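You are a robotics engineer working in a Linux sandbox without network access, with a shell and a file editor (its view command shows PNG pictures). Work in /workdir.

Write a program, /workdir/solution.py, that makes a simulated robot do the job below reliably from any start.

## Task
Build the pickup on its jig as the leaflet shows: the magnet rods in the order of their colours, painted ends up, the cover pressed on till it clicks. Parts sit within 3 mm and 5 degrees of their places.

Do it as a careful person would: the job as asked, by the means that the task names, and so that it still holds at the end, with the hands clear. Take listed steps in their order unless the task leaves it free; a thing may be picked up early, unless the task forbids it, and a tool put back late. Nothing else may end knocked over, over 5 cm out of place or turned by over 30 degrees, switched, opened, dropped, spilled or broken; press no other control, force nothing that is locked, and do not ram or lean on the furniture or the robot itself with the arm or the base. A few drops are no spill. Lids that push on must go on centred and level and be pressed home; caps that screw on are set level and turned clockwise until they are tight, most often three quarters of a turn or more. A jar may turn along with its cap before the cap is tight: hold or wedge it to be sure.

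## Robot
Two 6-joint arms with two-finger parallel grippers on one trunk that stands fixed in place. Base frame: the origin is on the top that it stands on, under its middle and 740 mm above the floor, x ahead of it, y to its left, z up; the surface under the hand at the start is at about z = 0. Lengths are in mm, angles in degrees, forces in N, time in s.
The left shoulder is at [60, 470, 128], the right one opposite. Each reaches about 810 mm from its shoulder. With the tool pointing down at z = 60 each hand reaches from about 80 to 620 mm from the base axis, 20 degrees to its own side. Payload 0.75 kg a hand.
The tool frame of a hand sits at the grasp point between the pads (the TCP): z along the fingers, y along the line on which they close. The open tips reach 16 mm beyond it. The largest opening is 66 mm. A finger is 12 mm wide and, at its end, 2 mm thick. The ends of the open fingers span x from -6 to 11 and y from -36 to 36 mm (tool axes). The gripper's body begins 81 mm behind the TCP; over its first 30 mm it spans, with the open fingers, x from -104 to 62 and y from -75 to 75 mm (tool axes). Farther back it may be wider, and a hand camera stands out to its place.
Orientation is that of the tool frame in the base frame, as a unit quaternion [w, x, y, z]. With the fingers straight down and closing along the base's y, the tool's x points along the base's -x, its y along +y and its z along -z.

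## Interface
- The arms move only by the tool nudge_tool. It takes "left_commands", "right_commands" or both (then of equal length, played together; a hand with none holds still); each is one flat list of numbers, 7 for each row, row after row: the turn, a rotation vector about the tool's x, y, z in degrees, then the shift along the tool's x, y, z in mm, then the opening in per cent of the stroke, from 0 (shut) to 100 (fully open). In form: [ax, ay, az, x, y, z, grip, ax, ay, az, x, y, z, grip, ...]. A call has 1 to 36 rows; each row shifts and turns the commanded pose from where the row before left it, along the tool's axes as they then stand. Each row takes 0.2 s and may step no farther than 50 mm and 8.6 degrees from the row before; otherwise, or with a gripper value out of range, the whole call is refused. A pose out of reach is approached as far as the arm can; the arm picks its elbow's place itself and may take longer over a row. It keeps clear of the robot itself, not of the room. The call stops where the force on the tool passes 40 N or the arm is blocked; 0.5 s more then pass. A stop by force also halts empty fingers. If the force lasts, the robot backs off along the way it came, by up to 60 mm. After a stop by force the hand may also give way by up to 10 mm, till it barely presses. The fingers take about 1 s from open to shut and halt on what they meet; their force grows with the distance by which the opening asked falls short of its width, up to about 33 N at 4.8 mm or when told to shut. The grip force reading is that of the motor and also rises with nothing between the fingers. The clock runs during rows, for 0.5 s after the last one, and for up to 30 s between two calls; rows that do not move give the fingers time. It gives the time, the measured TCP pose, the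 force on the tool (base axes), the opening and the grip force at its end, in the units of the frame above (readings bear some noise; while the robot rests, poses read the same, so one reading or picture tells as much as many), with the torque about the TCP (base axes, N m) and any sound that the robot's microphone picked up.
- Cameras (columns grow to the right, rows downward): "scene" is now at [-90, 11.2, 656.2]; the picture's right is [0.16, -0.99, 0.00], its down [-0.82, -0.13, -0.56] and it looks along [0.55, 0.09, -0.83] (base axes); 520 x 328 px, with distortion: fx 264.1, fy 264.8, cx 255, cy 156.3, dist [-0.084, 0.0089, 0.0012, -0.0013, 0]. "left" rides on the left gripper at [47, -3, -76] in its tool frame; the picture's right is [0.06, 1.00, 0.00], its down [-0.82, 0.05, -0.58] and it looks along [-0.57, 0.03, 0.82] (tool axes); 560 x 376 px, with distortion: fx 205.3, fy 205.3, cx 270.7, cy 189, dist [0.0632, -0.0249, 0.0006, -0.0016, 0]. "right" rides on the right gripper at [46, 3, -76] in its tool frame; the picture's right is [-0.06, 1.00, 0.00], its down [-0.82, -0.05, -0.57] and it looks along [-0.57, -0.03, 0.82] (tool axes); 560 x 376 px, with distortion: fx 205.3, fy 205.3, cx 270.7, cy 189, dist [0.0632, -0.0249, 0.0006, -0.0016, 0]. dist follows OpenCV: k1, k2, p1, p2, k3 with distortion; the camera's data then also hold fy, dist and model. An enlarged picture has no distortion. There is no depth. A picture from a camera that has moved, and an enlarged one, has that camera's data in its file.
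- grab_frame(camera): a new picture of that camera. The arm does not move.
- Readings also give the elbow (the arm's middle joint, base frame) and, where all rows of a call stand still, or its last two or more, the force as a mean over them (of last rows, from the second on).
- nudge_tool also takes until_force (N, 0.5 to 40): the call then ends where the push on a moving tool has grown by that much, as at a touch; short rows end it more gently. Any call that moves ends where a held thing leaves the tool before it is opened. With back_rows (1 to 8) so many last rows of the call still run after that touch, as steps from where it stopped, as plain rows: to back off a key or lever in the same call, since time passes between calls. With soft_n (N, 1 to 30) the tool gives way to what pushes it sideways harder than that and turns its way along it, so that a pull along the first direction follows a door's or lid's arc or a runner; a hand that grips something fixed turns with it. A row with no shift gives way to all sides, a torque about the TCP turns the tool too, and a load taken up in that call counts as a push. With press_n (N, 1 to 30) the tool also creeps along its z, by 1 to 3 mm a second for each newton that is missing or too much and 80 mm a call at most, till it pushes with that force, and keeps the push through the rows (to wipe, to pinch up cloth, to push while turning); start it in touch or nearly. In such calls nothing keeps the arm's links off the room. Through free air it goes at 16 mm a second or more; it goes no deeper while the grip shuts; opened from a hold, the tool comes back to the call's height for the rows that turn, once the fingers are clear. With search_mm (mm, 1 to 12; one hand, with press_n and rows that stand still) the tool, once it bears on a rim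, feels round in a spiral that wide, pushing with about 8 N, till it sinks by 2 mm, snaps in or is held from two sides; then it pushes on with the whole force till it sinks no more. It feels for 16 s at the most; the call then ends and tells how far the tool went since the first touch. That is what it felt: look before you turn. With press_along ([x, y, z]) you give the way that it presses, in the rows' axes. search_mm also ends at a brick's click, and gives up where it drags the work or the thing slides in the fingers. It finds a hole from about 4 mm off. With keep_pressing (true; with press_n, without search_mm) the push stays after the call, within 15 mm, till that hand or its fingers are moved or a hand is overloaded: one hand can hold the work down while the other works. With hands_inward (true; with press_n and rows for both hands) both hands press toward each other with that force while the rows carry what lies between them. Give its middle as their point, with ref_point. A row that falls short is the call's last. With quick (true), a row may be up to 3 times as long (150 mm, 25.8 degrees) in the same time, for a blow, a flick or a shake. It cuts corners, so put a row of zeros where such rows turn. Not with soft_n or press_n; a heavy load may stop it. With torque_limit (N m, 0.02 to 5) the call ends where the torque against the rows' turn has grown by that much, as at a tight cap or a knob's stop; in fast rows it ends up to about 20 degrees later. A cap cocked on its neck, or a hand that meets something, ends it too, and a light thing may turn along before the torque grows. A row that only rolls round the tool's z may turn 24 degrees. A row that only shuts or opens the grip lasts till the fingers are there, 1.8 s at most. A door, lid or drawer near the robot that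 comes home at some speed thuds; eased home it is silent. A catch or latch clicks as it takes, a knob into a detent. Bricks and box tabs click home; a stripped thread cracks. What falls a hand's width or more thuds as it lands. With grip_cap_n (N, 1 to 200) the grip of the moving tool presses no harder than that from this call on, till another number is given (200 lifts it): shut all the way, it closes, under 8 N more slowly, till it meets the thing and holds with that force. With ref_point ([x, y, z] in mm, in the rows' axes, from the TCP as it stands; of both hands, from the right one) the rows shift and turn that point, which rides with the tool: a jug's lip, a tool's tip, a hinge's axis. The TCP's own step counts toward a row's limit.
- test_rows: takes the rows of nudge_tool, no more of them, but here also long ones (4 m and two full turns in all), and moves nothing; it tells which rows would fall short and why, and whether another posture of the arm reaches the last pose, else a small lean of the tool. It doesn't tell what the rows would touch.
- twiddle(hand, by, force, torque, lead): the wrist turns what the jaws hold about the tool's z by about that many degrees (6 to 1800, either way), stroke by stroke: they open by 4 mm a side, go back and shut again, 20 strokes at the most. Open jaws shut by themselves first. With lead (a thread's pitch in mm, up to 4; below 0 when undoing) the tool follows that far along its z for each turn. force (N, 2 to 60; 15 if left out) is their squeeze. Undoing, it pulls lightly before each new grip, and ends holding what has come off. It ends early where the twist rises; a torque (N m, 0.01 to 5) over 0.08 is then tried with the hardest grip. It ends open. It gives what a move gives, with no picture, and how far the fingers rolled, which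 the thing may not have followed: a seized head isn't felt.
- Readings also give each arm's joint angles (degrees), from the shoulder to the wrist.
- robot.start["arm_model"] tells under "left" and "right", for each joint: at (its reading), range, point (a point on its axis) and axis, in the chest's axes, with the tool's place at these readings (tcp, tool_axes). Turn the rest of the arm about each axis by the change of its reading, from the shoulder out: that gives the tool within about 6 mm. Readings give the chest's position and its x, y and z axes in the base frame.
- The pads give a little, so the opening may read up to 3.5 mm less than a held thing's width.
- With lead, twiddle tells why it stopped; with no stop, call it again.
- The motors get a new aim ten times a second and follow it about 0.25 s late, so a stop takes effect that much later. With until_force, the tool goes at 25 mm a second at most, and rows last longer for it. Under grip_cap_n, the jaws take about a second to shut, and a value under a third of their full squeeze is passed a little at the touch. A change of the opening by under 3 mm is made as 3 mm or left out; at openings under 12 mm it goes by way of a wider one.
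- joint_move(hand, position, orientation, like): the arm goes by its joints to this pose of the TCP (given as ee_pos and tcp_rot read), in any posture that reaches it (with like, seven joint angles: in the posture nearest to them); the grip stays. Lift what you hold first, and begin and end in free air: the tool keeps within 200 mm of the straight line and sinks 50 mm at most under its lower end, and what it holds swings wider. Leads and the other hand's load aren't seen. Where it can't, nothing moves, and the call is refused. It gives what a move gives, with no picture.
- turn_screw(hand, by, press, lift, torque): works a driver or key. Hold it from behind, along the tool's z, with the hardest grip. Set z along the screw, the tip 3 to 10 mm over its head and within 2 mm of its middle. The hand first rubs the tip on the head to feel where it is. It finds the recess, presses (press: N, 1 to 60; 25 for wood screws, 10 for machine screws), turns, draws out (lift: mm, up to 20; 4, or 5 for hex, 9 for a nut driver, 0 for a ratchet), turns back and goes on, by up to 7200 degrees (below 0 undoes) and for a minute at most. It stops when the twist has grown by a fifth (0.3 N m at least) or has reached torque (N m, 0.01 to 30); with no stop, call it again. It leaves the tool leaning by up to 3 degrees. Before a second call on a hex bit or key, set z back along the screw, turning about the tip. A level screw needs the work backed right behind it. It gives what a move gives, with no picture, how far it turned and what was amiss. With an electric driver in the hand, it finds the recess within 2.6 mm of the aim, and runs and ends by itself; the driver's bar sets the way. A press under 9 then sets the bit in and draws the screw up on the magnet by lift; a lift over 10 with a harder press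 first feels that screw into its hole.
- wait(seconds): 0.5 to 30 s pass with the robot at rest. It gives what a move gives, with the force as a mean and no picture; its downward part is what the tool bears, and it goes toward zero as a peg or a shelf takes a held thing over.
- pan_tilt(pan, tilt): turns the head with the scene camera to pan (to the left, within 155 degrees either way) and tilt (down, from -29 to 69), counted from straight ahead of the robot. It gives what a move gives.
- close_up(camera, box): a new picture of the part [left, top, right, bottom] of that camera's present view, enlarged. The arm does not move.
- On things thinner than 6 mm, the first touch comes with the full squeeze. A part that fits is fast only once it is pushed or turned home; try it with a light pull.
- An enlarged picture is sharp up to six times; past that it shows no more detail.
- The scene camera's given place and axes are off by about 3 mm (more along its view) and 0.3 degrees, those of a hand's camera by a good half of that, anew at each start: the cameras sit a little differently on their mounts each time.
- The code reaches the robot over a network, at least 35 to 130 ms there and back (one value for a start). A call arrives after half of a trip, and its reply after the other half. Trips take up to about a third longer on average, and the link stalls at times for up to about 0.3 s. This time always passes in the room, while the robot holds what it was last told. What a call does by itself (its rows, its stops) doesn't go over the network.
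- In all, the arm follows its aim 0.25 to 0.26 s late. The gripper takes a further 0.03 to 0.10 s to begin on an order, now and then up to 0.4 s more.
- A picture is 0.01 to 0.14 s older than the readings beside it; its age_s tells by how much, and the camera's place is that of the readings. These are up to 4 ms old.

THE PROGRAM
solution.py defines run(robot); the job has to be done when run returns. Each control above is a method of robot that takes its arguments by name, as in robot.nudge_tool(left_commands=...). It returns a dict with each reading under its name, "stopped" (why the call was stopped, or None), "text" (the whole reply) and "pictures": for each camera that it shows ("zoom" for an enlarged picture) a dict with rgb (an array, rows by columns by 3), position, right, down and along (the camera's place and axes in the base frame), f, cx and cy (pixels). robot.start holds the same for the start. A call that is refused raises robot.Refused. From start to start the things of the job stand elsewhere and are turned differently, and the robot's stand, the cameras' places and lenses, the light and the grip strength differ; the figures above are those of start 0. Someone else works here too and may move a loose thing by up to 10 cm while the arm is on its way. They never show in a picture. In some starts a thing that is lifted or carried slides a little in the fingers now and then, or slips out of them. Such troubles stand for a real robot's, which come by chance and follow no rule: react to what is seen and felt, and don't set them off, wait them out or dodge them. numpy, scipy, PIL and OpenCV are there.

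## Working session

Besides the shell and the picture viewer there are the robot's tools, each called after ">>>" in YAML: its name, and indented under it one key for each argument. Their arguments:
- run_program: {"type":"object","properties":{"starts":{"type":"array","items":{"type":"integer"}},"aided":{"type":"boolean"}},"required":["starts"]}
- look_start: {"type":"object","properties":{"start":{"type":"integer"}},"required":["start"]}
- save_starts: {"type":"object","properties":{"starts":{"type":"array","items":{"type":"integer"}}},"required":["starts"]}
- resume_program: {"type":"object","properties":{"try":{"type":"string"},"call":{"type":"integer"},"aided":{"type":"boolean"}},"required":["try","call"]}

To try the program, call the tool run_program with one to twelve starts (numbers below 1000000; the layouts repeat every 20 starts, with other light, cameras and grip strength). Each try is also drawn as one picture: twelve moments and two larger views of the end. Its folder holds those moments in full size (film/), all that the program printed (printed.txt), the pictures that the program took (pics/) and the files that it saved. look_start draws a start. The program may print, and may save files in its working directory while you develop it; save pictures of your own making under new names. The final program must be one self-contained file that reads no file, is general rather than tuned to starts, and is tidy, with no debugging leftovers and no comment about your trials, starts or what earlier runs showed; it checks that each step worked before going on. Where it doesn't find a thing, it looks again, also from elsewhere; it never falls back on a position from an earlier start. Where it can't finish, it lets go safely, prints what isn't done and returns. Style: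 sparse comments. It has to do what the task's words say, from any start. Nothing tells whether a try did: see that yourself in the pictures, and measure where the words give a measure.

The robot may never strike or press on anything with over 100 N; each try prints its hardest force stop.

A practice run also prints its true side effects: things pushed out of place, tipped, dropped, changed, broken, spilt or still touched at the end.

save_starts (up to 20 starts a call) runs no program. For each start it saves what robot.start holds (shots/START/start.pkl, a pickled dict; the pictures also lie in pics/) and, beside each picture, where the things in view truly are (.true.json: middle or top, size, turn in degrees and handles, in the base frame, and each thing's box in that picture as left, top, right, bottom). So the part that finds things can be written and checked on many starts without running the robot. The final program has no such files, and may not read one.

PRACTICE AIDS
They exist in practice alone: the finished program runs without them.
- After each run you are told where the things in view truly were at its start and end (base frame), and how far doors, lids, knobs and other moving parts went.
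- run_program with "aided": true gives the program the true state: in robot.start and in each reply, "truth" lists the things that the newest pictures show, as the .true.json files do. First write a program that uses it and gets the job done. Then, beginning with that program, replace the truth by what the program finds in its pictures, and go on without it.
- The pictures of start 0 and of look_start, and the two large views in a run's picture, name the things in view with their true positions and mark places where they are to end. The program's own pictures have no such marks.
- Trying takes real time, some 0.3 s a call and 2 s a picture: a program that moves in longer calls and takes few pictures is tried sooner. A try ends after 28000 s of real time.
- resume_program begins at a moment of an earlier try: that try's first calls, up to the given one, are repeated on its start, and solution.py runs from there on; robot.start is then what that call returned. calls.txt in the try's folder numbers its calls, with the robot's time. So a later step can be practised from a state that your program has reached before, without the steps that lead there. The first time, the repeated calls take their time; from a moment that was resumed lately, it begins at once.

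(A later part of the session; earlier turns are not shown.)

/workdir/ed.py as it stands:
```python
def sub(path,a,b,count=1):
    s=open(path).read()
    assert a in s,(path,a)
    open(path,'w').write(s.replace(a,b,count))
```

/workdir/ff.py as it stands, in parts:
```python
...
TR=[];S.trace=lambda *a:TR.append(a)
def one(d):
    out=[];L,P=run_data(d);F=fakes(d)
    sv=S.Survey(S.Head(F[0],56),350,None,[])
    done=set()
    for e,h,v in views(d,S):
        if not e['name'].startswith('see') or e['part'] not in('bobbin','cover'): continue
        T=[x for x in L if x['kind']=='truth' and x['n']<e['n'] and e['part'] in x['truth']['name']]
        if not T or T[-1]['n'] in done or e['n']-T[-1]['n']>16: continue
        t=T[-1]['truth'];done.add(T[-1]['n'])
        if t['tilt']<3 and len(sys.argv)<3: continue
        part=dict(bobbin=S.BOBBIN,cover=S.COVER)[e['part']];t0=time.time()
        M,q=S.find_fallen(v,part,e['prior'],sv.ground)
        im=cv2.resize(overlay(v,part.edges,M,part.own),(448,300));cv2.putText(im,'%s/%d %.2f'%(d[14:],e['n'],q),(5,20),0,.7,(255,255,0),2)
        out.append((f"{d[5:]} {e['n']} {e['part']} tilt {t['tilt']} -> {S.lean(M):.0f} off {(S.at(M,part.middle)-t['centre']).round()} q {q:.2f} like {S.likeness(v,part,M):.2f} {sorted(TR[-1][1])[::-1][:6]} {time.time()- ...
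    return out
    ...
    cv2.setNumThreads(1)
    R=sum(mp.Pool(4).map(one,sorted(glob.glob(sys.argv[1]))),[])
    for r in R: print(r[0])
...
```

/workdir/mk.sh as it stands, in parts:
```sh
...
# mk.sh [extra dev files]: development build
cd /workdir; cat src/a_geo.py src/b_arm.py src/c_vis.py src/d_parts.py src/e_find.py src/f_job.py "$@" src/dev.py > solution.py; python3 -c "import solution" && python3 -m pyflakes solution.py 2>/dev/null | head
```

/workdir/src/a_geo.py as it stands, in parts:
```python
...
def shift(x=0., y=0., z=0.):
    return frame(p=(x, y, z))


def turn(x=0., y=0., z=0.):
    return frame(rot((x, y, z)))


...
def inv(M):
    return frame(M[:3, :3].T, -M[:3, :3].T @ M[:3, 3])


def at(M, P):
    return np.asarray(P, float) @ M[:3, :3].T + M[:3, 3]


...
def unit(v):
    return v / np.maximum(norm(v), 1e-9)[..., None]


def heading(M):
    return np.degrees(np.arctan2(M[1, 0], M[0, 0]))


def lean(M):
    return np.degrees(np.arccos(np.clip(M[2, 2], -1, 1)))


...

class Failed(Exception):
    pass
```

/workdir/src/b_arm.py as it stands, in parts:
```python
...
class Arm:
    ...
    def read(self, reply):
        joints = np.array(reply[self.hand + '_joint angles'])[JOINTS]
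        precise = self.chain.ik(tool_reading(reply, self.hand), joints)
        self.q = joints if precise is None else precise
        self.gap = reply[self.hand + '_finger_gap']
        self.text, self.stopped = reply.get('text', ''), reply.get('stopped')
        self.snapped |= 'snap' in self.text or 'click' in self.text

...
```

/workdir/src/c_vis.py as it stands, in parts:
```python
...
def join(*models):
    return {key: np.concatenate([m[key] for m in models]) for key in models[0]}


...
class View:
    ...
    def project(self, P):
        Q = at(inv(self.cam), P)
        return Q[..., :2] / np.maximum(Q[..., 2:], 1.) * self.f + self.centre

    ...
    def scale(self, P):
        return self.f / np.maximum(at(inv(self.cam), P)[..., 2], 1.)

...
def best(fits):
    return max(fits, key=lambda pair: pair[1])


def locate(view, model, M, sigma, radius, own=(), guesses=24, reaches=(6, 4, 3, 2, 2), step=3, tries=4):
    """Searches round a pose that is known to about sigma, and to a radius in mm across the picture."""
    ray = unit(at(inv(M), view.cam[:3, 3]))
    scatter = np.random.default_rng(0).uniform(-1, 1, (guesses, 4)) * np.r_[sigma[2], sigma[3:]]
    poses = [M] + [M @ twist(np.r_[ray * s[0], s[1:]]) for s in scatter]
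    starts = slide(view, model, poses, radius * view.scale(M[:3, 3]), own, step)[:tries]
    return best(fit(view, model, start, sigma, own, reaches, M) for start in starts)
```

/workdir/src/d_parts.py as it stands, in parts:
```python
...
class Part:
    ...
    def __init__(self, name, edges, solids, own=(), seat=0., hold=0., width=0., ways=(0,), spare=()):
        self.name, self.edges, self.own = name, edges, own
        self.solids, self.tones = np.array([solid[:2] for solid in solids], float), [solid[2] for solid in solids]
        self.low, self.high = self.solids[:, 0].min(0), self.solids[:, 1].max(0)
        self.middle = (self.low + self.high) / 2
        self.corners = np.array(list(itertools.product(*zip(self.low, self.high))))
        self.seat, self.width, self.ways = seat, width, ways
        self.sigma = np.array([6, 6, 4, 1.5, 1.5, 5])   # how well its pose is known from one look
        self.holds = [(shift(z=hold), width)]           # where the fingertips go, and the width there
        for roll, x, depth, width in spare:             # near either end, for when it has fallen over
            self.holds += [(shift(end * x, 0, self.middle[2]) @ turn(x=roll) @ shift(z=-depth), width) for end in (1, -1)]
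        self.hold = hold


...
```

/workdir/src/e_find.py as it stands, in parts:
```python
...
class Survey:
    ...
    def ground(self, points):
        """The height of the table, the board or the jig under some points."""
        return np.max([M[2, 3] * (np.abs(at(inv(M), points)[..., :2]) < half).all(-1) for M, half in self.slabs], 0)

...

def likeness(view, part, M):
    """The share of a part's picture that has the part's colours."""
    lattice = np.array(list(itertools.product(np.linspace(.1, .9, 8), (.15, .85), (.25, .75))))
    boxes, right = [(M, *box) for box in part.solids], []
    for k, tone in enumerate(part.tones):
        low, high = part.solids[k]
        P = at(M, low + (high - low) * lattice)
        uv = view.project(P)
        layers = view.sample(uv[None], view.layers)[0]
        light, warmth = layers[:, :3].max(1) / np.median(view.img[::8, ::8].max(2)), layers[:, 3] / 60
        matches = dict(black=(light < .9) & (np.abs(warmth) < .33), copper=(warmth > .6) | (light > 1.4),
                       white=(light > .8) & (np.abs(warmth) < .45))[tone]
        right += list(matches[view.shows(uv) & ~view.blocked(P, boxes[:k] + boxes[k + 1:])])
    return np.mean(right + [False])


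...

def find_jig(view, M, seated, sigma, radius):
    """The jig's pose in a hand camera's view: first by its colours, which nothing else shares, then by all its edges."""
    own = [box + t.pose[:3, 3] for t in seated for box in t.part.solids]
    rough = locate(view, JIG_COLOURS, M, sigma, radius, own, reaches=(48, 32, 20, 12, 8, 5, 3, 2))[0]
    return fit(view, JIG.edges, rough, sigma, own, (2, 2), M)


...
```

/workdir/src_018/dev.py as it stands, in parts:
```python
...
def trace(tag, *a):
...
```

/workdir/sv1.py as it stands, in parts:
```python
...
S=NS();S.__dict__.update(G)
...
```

View /tmp/a.png

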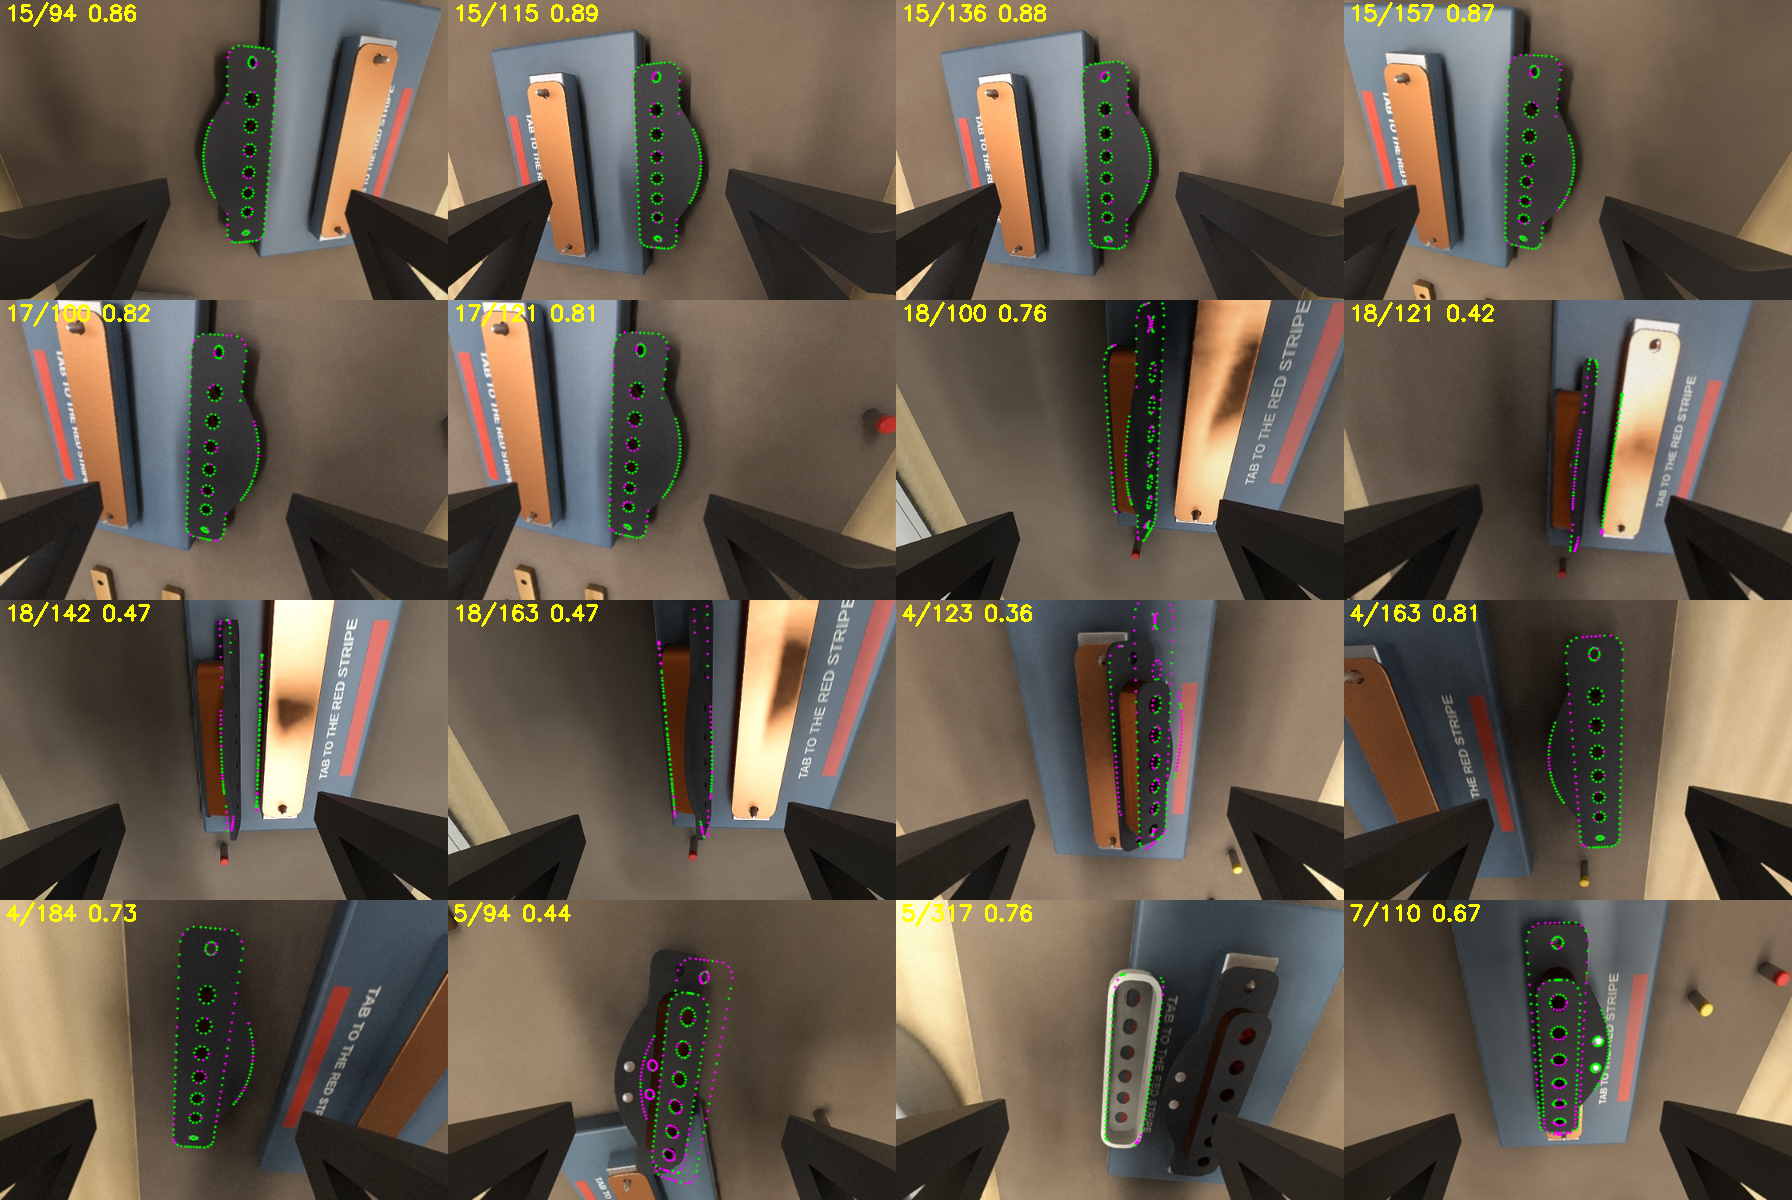

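```bash
cd /workdir && python3 - <<'E'
from ed import sub
f='src/e_find.py'
a=open(f).read();i=a.index('def likeness(');j=a.index('def find_jig(')
open(f,'w').write(a[:i]+'''class Tones:
    """A coarse map of where a view has the parts' colours (+1) or not (-1), to try whole poses on."""
    NAMES = 'black', 'copper', 'white'

    def __init__(self, view, point):
        self.view, self.step = view, max(round(view.scale(point) * 1.2), 1)
        layers, shown = view.layers[::self.step, ::self.step], view.hidden[::self.step, ::self.step] == 0
        light, warmth = layers[..., :3].max(2), layers[..., 3] / 60
        light = light / np.median(light[shown])
        margins = np.dstack([np.minimum((.9 - light) * 5, (.28 - np.abs(warmth)) * 10),
                             np.minimum(np.maximum((warmth - .6) * 5, (light - 1.6) * 5), .5),
                             np.minimum((light - .9) * 5, (.4 - np.abs(warmth)) * 10)])
        self.map = (np.clip(margins, -1, 1) * shown[..., None]).astype(np.float32)

    def match(self, part, M, radius=0):
        """The pose slid by up to a radius in mm to where the colours agree best, and by how much they agree."""
        view, eye = self.view, at(inv(M), self.view.cam[:3, 3])[2]
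        sketch = np.zeros_like(self.map)
        for k in np.argsort(-np.abs(np.clip(eye, *part.solids[:, :, 2].T) - eye)):
            uv = view.project(at(M, box_corners(*part.solids[k]))) / self.step
            cv2.fillConvexPoly(sketch, cv2.convexHull(uv.round().astype(np.int32)), [float(part.tones[k] == name) for name in self.NAMES])
        x, y, w, h = cv2.boundingRect(sketch.any(2).astype(np.uint8))
        if w == 0:
            return M, 0.
        pixel = self.step / view.scale(at(M, part.middle))
        r = int(radius / pixel)
        score = cv2.matchTemplate(np.pad(self.map, ((r, r), (r, r), (0, 0)))[y:y + h + 2 * r, x:x + w + 2 * r],
                                  sketch[y:y + h, x:x + w], cv2.TM_CCORR)
        j, i = np.unravel_index(score.argmax(), score.shape)
        return shift(*view.cam[:3, :2] @ [i - r, j - r] * pixel) @ M, score[j, i]


def find_fallen(view, part, M, ground):
    """Searches a part's pose from a guess that gives no more than its middle and the way its length runs."""
    middle, tones = at(M, part.middle), Tones(view, M[:3, 3])
    scatter = np.random.default_rng(0).uniform(-1, 1, (60, 4)) * [18, 8, 20, 10]
    rough = []
    for yaw, roll in itertools.product(part.ways, range(0, 360, 20)):
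        poses = [shift(*middle + unit(view.cam[:3, 3] - middle) * s[0]) @ turn(z=heading(M) + yaw + s[1]) @ turn(y=s[2])
                 @ turn(x=roll + s[3]) @ shift(*-part.middle) for s in scatter]
        rough.append(best(tones.match(part, pose, 30) for pose in poses))
    rough.sort(key=lambda pair: -pair[1])
    fits = []
    for pose, _ in rough[:10]:
        pose, quality = locate(view, part.edges, pose, (6, 6, 8, 10, 6, 3), 3, part.own, 40)
        points = at(pose, part.solids.reshape(-1, 3) * [.8, .6, 1])
        sunk = max((ground(points) - points[:, 2]).max() - 4, 0)
        fits.append((pose, quality * max(tones.match(part, pose)[1], 0) / max(rough[0][1], 1) / (1 + (sunk / 8) ** 2)))
        trace('cand', lean(pose), quality, tones.match(part, pose)[1] / rough[0][1], sunk)
    return best(fits)


'''+a[j:])
sub('src/a_geo.py','class Failed(','''def box_corners(low, high):
    return np.array(list(itertools.product(*zip(low, high))))


class Failed(''')
sub('src/d_parts.py','np.array(list(itertools.product(*zip(self.low, self.high))))','box_corners(self.low, self.high)')
sub('ff.py',"like {S.likeness(v,part,M):.2f} {sorted(TR[-1][1])[::-1][:6]}","{' '.join('%.0f:%.2f*%.2f/%.0f'%a[1:] for a in sorted(TR[-10:],key=lambda a:-a[2]*a[3])[:4])}")
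sub('ff.py',"mp.Pool(4)","mp.Pool(2)")
E
./mk.sh; OMP_NUM_THREADS=1 python3 ff.py 'runs/021_start*'
```

```text
021_start15 94 bobbin tilt 175 -> 178 off [ 6.  2. -0.] q 0.86 178:0.88*0.98/0 177:0.86*0.98/0 178:0.85*0.98/0 161:0.63*1.00/0 6s
021_start15 115 bobbin tilt 175 -> 159 off [3. 6. 1.] q 0.51 159:0.54*0.95/0 166:0.35*0.98/0 162:0.33*0.98/0 8:0.34*0.92/0 6s
021_start15 136 bobbin tilt 175 -> 176 off [ 4.  6. -0.] q 0.80 176:0.86*0.93/0 158:0.49*0.95/0 165:0.34*0.97/0 11:0.35*0.90/0 6s
021_start15 157 bobbin tilt 175 -> 179 off [6. 3. 0.] q 0.85 179:0.85*1.00/0 176:0.83*1.00/0 149:0.55*0.99/5 178:0.68*0.73/0 6s
021_start17 100 bobbin tilt 175 -> 176 off [ 2.  6. -2.] q 0.63 176:0.66*0.96/0 160:0.49*0.96/0 168:0.39*0.94/0 149:0.35*0.96/0 6s
021_start17 121 bobbin tilt 175 -> 179 off [ 3.  6. -1.] q 0.80 179:0.81*0.98/0 179:0.80*0.98/0 180:0.72*0.98/0 147:0.44*0.88/8 7s
021_start18 100 bobbin tilt 103 -> 116 off [-4. -3. -2.] q 0.31 116:0.30*1.01/0 113:0.27*0.81/0 172:0.26*0.85/7 120:0.26*0.70/1 7s
021_start18 121 bobbin tilt 103 -> 118 off [-3.  3. -6.] q 0.28 118:0.39*0.73/0 110:0.46*0.59/0 117:0.36*0.74/0 54:0.37*0.52/0 6s
021_start18 142 bobbin tilt 103 -> 108 off [ 0. -1. -5.] q 0.24 108:0.46*0.53/0 54:0.37*0.63/2 67:0.30*0.71/1 65:0.26*0.82/0 6s
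021_start18 163 bobbin tilt 103 -> 109 off [-1. -7.  6.] q 0.23 109:0.36*0.63/0 113:0.31*0.60/0 50:0.20*0.81/19 45:0.18*0.75/8 7s
021_start4 123 bobbin tilt 40 -> 40 off [-2.  2. -1.] q 0.57 40:0.65*0.87/0 123:0.42*0.88/0 50:0.31*0.78/0 128:0.34*0.63/0 6s
021_start4 163 bobbin tilt 180 -> 178 off [-1.  2. -2.] q 0.81 178:0.81*1.00/0 179:0.74*1.00/0 148:0.41*0.92/0 170:0.35*0.99/0 6s
021_start4 184 bobbin tilt 180 -> 179 off [ 2.  2. -1.] q 0.74 179:0.74*0.99/0 175:0.63*0.99/0 164:0.49*0.82/0 161:0.38*0.98/0 7s
021_start5 94 bobbin tilt 26 -> 25 off [-2.  0.  0.] q 0.67 25:0.66*1.01/0 25:0.66*1.01/0 26:0.52*0.81/0 26:0.51*0.81/0 5s
021_start5 317 cover tilt 180 -> 30 off [-32.  19.  12.] q 0.22 30:0.21*1.08/0 40:0.23*0.96/0 26:0.20*1.01/0 60:0.21*0.93/0 3s
021_start7 110 bobbin tilt 5 -> 166 off [ 18. -18.  10.] q 0.19 166:0.18*1.06/0 175:0.18*1.02/0 175:0.17*1.03/0 136:0.22*0.62/0 7s
021_start7 151 bobbin tilt 103 -> 168 off [-6.  3. -2.] q 0.27 165:0.33*0.89/6 168:0.29*0.93/0 118:0.30*0.79/0 119:0.27*0.80/0 7s
021_start7 173 bobbin tilt 103 -> 120 off [-2.  2.  6.] q 0.28 120:0.33*0.85/0 166:0.31*0.90/2 167:0.31*0.84/0 137:0.27*0.90/0 7s
021_start7 195 bobbin tilt 103 -> 174 off [ -6. -17.  -0.] q 0.31 174:0.34*0.93/0 159:0.35*0.87/14 120:0.35*0.85/0 170:0.29*0.88/0 7s
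021_start9 100 bobbin tilt 103 -> 129 off [-8. -6. -5.] q 0.31 129:0.36*0.85/0 117:0.38*0.82/0 123:0.37*0.82/0 42:0.30*1.03/0 6s
021_start9 121 bobbin tilt 103 -> 114 off [-17.  -4.   6.] q 0.38 114:0.43*0.89/0 118:0.41*0.83/0 126:0.38*0.89/0 39:0.33*0.99/0 6s
021_start9 142 bobbin tilt 103 -> 91 off [-1.  0.  1.] q 0.27 105:0.64*0.89/11 120:0.36*0.77/3 91:0.56*0.48/0 119:0.36*0.70/0 7s
021_start9 163 bobbin tilt 103 -> 118 off [ -7.  -6. -10.] q 0.33 118:0.41*0.81/0 117:0.41*0.74/0 39:0.31*0.95/0 127:0.31*0.88/0 7s
```

```bash
cd /workdir && ls && wc -l src/*.py && cat mk.sh
```

```text
aims.py
cal1.pkl
cal1.py
cal2.py
capfit.py
capfit2.py
col.py
dv.py
ed.py
ff.py
fing.py
fing2.py
fitjig.py
fitparts.py
fm.py
fm2.py
fr1.py
fr2.py
fr3.py
fr4.py
good_017.py
good_018.py
hc.py
jc.py
jc2.py
jc3.py
jl.py
jt.py
jt2.py
jt3.py
kin.py
kin_body.txt
lag.py
lib0.py
mk.sh
mont.py
pics
plt.py
rep.py
runs
shots
sl.py
slip.py
solution.py
src
src_017
src_018
start0
sv0.py
sv1.py
vis0.py
vis1.py
   78 src/a_geo.py
  277 src/b_arm.py
  205 src/c_vis.py
  101 src/d_parts.py
   57 src/dev.py
  270 src/e_find.py
  422 src/f_job.py
   24 src/x_aided.py
   43 src/x_drop.py
   43 src/x_mess.py
  213 src/x_try1.py
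 1733 total
#!/bin/sh
# mk.sh [extra dev files]: development build
cd /workdir; cat src/a_geo.py src/b_arm.py src/c_vis.py src/d_parts.py src/e_find.py src/f_job.py "$@" src/dev.py > solution.py; python3 -c "import solution" && python3 -m pyflakes solution.py 2>/dev/null | head
```

```bash
cd /workdir && cat src/a_geo.py src/b_arm.py
```

```text
"""Builds a single-coil pickup on its jig: plate, bobbin, six magnet rods, cover."""
import collections
import itertools

import cv2
import numpy as np
from scipy.optimize import least_squares
from scipy.spatial.transform import Rotation
from scipy.stats import theilslopes


# ---------------------------------------------------------------- geometry (mm, degrees)

def rot(v):
    return cv2.Rodrigues(np.radians(np.asarray(v, float)))[0]


def rotvec(R):
    return Rotation.from_matrix(R).as_rotvec(degrees=True)


def frame(R=np.eye(3), p=(0, 0, 0)):
    M = np.eye(4)
    M[:3, :3], M[:3, 3] = R, p
    return M


def shift(x=0., y=0., z=0.):
    return frame(p=(x, y, z))


def turn(x=0., y=0., z=0.):
    return frame(rot((x, y, z)))


def twist(v):
    return frame(rot(v[3:]), v[:3])


def untwist(M):
    return np.r_[M[:3, 3], rotvec(M[:3, :3])]


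def inv(M):
    return frame(M[:3, :3].T, -M[:3, :3].T @ M[:3, 3])


def at(M, P):
    return np.asarray(P, float) @ M[:3, :3].T + M[:3, 3]


def norm(v):
    return np.linalg.norm(v, axis=-1)


def unit(v):
    return v / np.maximum(norm(v), 1e-9)[..., None]


def heading(M):
    return np.degrees(np.arctan2(M[1, 0], M[0, 0]))


def lean(M):
    return np.degrees(np.arccos(np.clip(M[2, 2], -1, 1)))


def level(M):
    return shift(*M[:3, 3]) @ turn(z=heading(M))


def box_corners(low, high):
    return np.array(list(itertools.product(*zip(low, high))))


class Failed(Exception):
    pass


# ---------------------------------------------------------------- arms

JOINTS = [0, 1, 3, 4, 5, 6]                       # the third reading is no joint
FINGER = np.array([[18.3, 22.3, -31.6], [8.8, 1.7, 15.8], [8.8, 0, 15.8], [-1.2, 0, 15.8], [-26.8, 7, -56.6]])
TIP = np.array([3.8, 0, 15.8])                    # middle of the fingertips in the tool frame
STROKE = 66.
LEAD = np.array([[-.3, -.3, -1.2, 0, -.2, -.3],    # aim less position of a joint that runs backward
                 [.3, -.3, -.05, .1, .1, .35]])    # and forward
STILL = np.array([.04, .04, .08, .02, .02, .1])   # smaller steps are not worth taking
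SHOULDER = np.eye(6)[1]
CARRY = 85.                                       # height of the fingertips on their way
ELBOW_ROOM = 495.                                 # how far the elbows may stand out sideways


class Chain:
    def __init__(self, start, hand):
        model = start['arm_model'][hand]
        chest = frame(np.array(start['chest axes']).T, start['chest position'])
        self.zero = np.array(model['at'])[JOINTS]
        self.range = np.array(model['range'])[JOINTS]
        self.points = at(chest, np.array(model['point'])[JOINTS])
        self.axes = unit(np.array(model['axis'])[JOINTS] @ chest[:3, :3].T)
        self.tool = frame(rot(rotvec(chest[:3, :3] @ np.array(model['tool_axes']).T)), at(chest, model['tcp']))

    def walk(self, q):
        M, points, axes = np.eye(4), [], []
        for p, a, angle in zip(self.points, self.axes, q - self.zero):
            points.append(at(M, p))
            axes.append(M[:3, :3] @ a)
            R = rot(a * angle)
            M = M @ frame(R, p - R @ p)
        return M @ self.tool, np.array(points), np.array(axes)

    def fk(self, q):
        return self.walk(q)[0]

    def jacobian(self, q, point=(0, 0, 0)):
        M, points, axes = self.walk(q)
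        return M, np.vstack([np.radians(np.cross(axes, at(M, point) - points).T), axes.T])

    def ik(self, goal, q):
        for _ in range(30):
            M, J = self.jacobian(q)
            error = np.r_[goal[:3, 3] - M[:3, 3], rotvec(goal[:3, :3] @ M[:3, :3].T)]
            if np.abs(error).max() < 1e-3:
                return q
            step = np.linalg.lstsq(J, error, rcond=None)[0]
            q = q + step * min(1, 15 / np.abs(step).max())
        return None

    def posture(self, goal):
        """The elbow-up joint angles for a pose of the hand, or None."""
        q = np.array([self.zero[0], 10, 75, 0, 95, 0.])
        bearing = [np.angle(complex(*(M[:2, 3] - self.points[0, :2])), deg=True) for M in (self.fk(q), goal)]
        q[0] += (bearing[1] - bearing[0]) * self.axes[0, 2]
        M, _, axes = self.walk(q)
        q[5] += (heading(goal) - heading(M)) * np.sign(axes[5, 2])
        q = self.ik(goal, q)
        if q is None:
            return None
        q[5] = (q[5] + 180) % 360 - 180
        return q if q[2] > 15 and ((q > self.range[:, 0] + 2) & (q < self.range[:, 1] - 2)).all() else None


def tool_reading(reply, hand):
    return frame(Rotation.from_quat(np.roll(reply[hand + '_tcp_rot'], -1)).as_matrix(), reply[hand + '_ee_pos'])


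class Arm:
    """One arm. Poses given to it and by it are true ones; self.q and self.aim are in the motors' own terms."""

    def __init__(self, robot, hand):
        self.robot, self.hand = robot, hand
        self.side = 1 if hand == 'left' else -1
        self.chain = Chain(robot.start, hand)
        self.base = self.chain.points[0, :2]
        self.rest = shift(300, self.side * 330, 230) @ turn(z=180 - self.side * 30) @ turn(x=180)
        self.offset = np.zeros(6)
        self.lens = robot.start['pictures'][hand]
        self.mount = inv(tool_reading(robot.start, hand)) @ View(self.lens).cam
        self.learned = np.zeros((2, 6))
        self.opening = 100.
        self.jig = None                           # the jig as this arm's camera places it
        self.snapped = False
        self.read(robot.start)
        self.aim, self.adrift = self.q.copy(), True

    def read(self, reply):
        joints = np.array(reply[self.hand + '_joint angles'])[JOINTS]
        precise = self.chain.ik(tool_reading(reply, self.hand), joints)
        self.q = joints if precise is None else precise
        self.gap = reply[self.hand + '_finger_gap']
        self.text, self.stopped = reply.get('text', ''), reply.get('stopped')
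        self.snapped |= 'snap' in self.text or 'click' in self.text

    def pose(self):
        return self.chain.fk(self.q + self.offset)

    def strain(self, goal):
        """How awkward a pose is for the arm; infinite if it can't take it."""
        q = self.chain.posture(goal)
        if q is None or q[2] < 21 or np.abs(q - self.offset)[[3, 5]].max() > 172:
            return np.inf
        if self.side * self.chain.walk(q)[1][2, 1] > ELBOW_ROOM:
            return np.inf
        return (np.maximum([(45 - q[2]) / 12, (50 - q[4]) / 12, (abs(q[5]) - 150) / 10], 0) ** 2).sum()

    def hover(self, goal, height):
        """A pose that high over the goal, drawn in or out as far as the arm needs."""
        outward = unit(goal[:2, 3] - self.base)
        for distance in sorted(range(-90, 91, 5), key=abs):
            pose = shift(*outward * distance, height) @ goal
            if self.strain(pose) < np.inf:
                return pose
        raise Failed(f'a pose is out of the {self.hand} arm\'s reach')

    def anchor(self, goal):
        """An absolute move in free air, after which the commanded pose is known exactly."""
        q = self.chain.posture(goal) - self.offset
        goal = self.chain.fk(q)
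        self.read(self.robot.joint_move(
            hand=self.hand, position=goal[:3, 3].tolist(), like=np.insert(q, 2, 0).tolist(),
            orientation=np.roll(Rotation.from_matrix(goal[:3, :3]).as_quat(), 1).tolist()))
        self.aim, self.adrift = (self.q.copy(), True) if self.stopped else (q, False)

    def play(self, aims, **options):
        """Sends joint aims as rows; False if the arm was stopped on the way."""
        steps, previous = [], self.aim
        for q in aims:
            step = untwist(inv(self.chain.fk(previous)) @ self.chain.fk(q))
            count = int(max(norm(step[:3]) / 44, norm(step[3:]) / 7.8)) + 1
            steps += [previous + (q - previous) * (k + 1) / count for k in range(count)]
            previous = q
        for first in range(0, len(steps), 36):
            poses = [self.chain.fk(q) for q in [self.aim] + steps[first:first + 36]]
            rows = [[*np.roll(untwist(inv(a) @ b), 3), self.opening] for a, b in zip(poses, poses[1:])]
            self.read(self.robot.nudge_tool(**{self.hand + '_commands': np.ravel(rows).tolist()}, **options))
            self.aim = steps[first:first + 36][-1]
            if self.stopped or 'out of reach' in self.text or 'press_n' in options:
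                self.aim, self.adrift = self.q.copy(), True
                return False
        return True

    def lead(self, q):
        points = self.chain.walk(q)[1]
        lead = LEAD + self.learned
        lead[0, 1] -= norm(points[[2, 4], :2] - self.base) @ [.002, .0027]   # the shoulder's friction grows with its load
        return lead

    def follow(self, path, joints=range(6), rest=None, free=True):
        """Runs joints along a path with a lead for friction, then eases their motors so that nothing creeps."""
        start, used = self.q, np.isin(np.arange(6), joints)
        rest = self.aim if rest is None else rest
        aims, way, mark = [], np.zeros(6), start
        for q in path:
            moved = np.abs(q - mark) > STILL
            way, mark = np.where(moved, np.sign(q - mark), way), np.where(moved, q, mark)
            lead = self.lead(q)
            aims.append(np.where(used, q + lead.mean(0) + way * (lead[1] - lead[0]) / 2, rest))
        done = self.play(aims + [aims[-1]] * 2 + [np.where(used, path[-1] + lead.mean(0), rest)])
        if done and free and not self.adrift:
            miss = np.clip(path[-1] - self.q, -.6, .6) * used * (np.abs(self.q - start) > 3 * STILL) * (way != 0)
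            self.learned += np.where(way == np.array([[-1], [1]]), 1, .4) * miss * [.4, .5, .35, .2, .2, .4]
        return done

    def path_to(self, goal, step):
        start, end = self.q + self.offset, self.chain.posture(goal)
        if end is None:
            raise Failed(f'a pose is out of the {self.hand} arm\'s reach')
        origin = self.pose()[:3, 3]
        count = int(max(norm(goal[:3, 3] - origin) / step, np.abs(end - start).max() / 7)) + 1
        path = []
        for s in (np.arange(count) + 1) / count:
            seed = start + s * (end - start)
            pose = self.chain.fk(seed)
            point = origin + s * (goal[:3, 3] - origin)
            if norm((goal[:3, 3] - origin)[:2]) > 60:     # a swing round the shoulder keeps the elbow in
                point[:2] = pose[:2, 3]
            q = self.chain.ik(frame(pose[:3, :3], point), seed)
            path.append((seed if q is None or q[2] < 20 else q) - self.offset)
        return path

    def move(self, goal, step=25., free=True):
        self.follow(self.path_to(goal, step), free=free)
        if self.stopped:
            raise Failed(f'the {self.hand} arm was stopped ({self.stopped})')

    def rise(self, height=CARRY, step=8.):
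        """Lifts the fingertips to a height, straight up at first."""
        tool = self.pose()
        climb = height - at(tool, TIP)[2]
        if climb > 30:
            self.move(self.hover(tool, 18), step / 2, free=False)
        if climb > 3:
            self.move(self.hover(tool, climb), step * 1.5)
        if self.adrift:
            self.anchor(self.hover(tool, max(climb, 0)))

    def travel(self, goal, height):
        """Goes to that height over a goal, at carrying height on the way."""
        self.rise()
        self.move(self.hover(goal, max(CARRY - at(goal, TIP)[2], height + 3)))
        self.move(self.hover(goal, height), 14)

    def above(self, goal, point, height):
        """The pose from which the shoulder alone lowers a point of the tool by that height to the goal."""
        q = self.chain.posture(goal)
        if q is None:
            raise Failed(f'a pose is out of the {self.hand} arm\'s reach')
        return self.chain.fk(q + SHOULDER * height / self.chain.jacobian(q, point)[1][2, 1])

    def correction(self, goal, point):
        """Steps of shoulder and wrist that bring a point of the tool to its goal, and the sideways miss they mend."""
        M, J = self.chain.jacobian(self.q + self.offset, point)
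        error = np.r_[at(goal, point) - at(M, point), rotvec(goal[:3, :3] @ M[:3, :3].T)[2]]
        step = np.zeros(6)
        step[[1, 3, 4, 5]] = np.linalg.solve(J[np.ix_([0, 1, 2, 5], [1, 3, 4, 5])], error)
        return step, J[:2, 3:] @ step[3:], J[2, 1]

    def trim(self, goal, point, height, within, yaw_within):
        """Brings a point of the tool over its goal with the wrist, which has the least friction."""
        for _ in range(4):
            step, miss, rate = self.correction(goal, point)
            off = abs(step[1] * rate + height)
            trace('trim', miss, -step[1] * rate, step[5])
            if norm(miss) < within and off < max(1., .4 * height) and abs(step[5]) < yaw_within:
                return
            if norm(miss) > 3.5:
                self.move(self.above(goal, point, height), 8)
                continue
            rest = self.aim + .7 * step * [0, 0, 0, 1, 1, 0]
            joints = [1] * int(off > max(.8, .35 * height)) + [5] * int(abs(step[5]) > .6 * yaw_within)
            if joints:
                self.follow([self.q + step + SHOULDER * height / rate], joints, rest)
            else:
                self.play([rest])

    def lower(self, goal, point, beyond):
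        """Lowers a point of the tool to its goal and beyond, as far as what it meets lets it."""
        step, _, rate = self.correction(goal, point)
        drop = step[1] - beyond / rate
        count = int(abs(drop * rate) / 1.5) + 1
        self.follow([self.q + SHOULDER * drop * (k + 1) / count for k in range(count)], [1], free=False)

    def relax(self):
        self.play([self.q + self.lead(self.q).mean(0)] * 2)

    def press(self, force, rows):
        self.play([self.aim] * rows, press_n=force, press_along=(-self.pose()[2, :3]).tolist())

    def grip(self, width, **options):
        self.opening = float(np.clip(width / STROKE * 100, 0, 100))
        self.play([self.aim] * 3, **options)

    def look(self, points, margin):
        """A close-up round some points."""
        box = zoom_box(self.lens, at(inv(self.pose() @ self.mount), points), margin)
        view = View(self.robot.close_up(camera=self.hand, box=box)['pictures']['zoom'])
        view.tool = self.pose()
        view.cam = view.tool @ self.mount
        view.hide_fingers(view.tool, self.gap)
        return view


def zoom_box(lens, points, margin):
    """The box of a camera's picture that holds points given in its own axes, with a margin in mm."""
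    size = np.array(lens['rgb'].shape[1::-1], float)
    points = np.atleast_2d(points)
    depth = np.maximum(points[:, 2:], 20.)
    uv = np.clip(points[:, :2] / depth, -2, 2) * lens['f'] + [lens['cx'], lens['cy']]
    pad = margin * lens['f'] / depth
    low, high = np.clip((uv - pad).min(0), 0, size), np.clip((uv + pad).max(0), 0, size)
    half = size / 2 * max(((high - low) / size).max(), 1 / 6)
    middle = np.clip((low + high) / 2, half, size - half)
    return np.r_[middle - half, middle + half].tolist()
```

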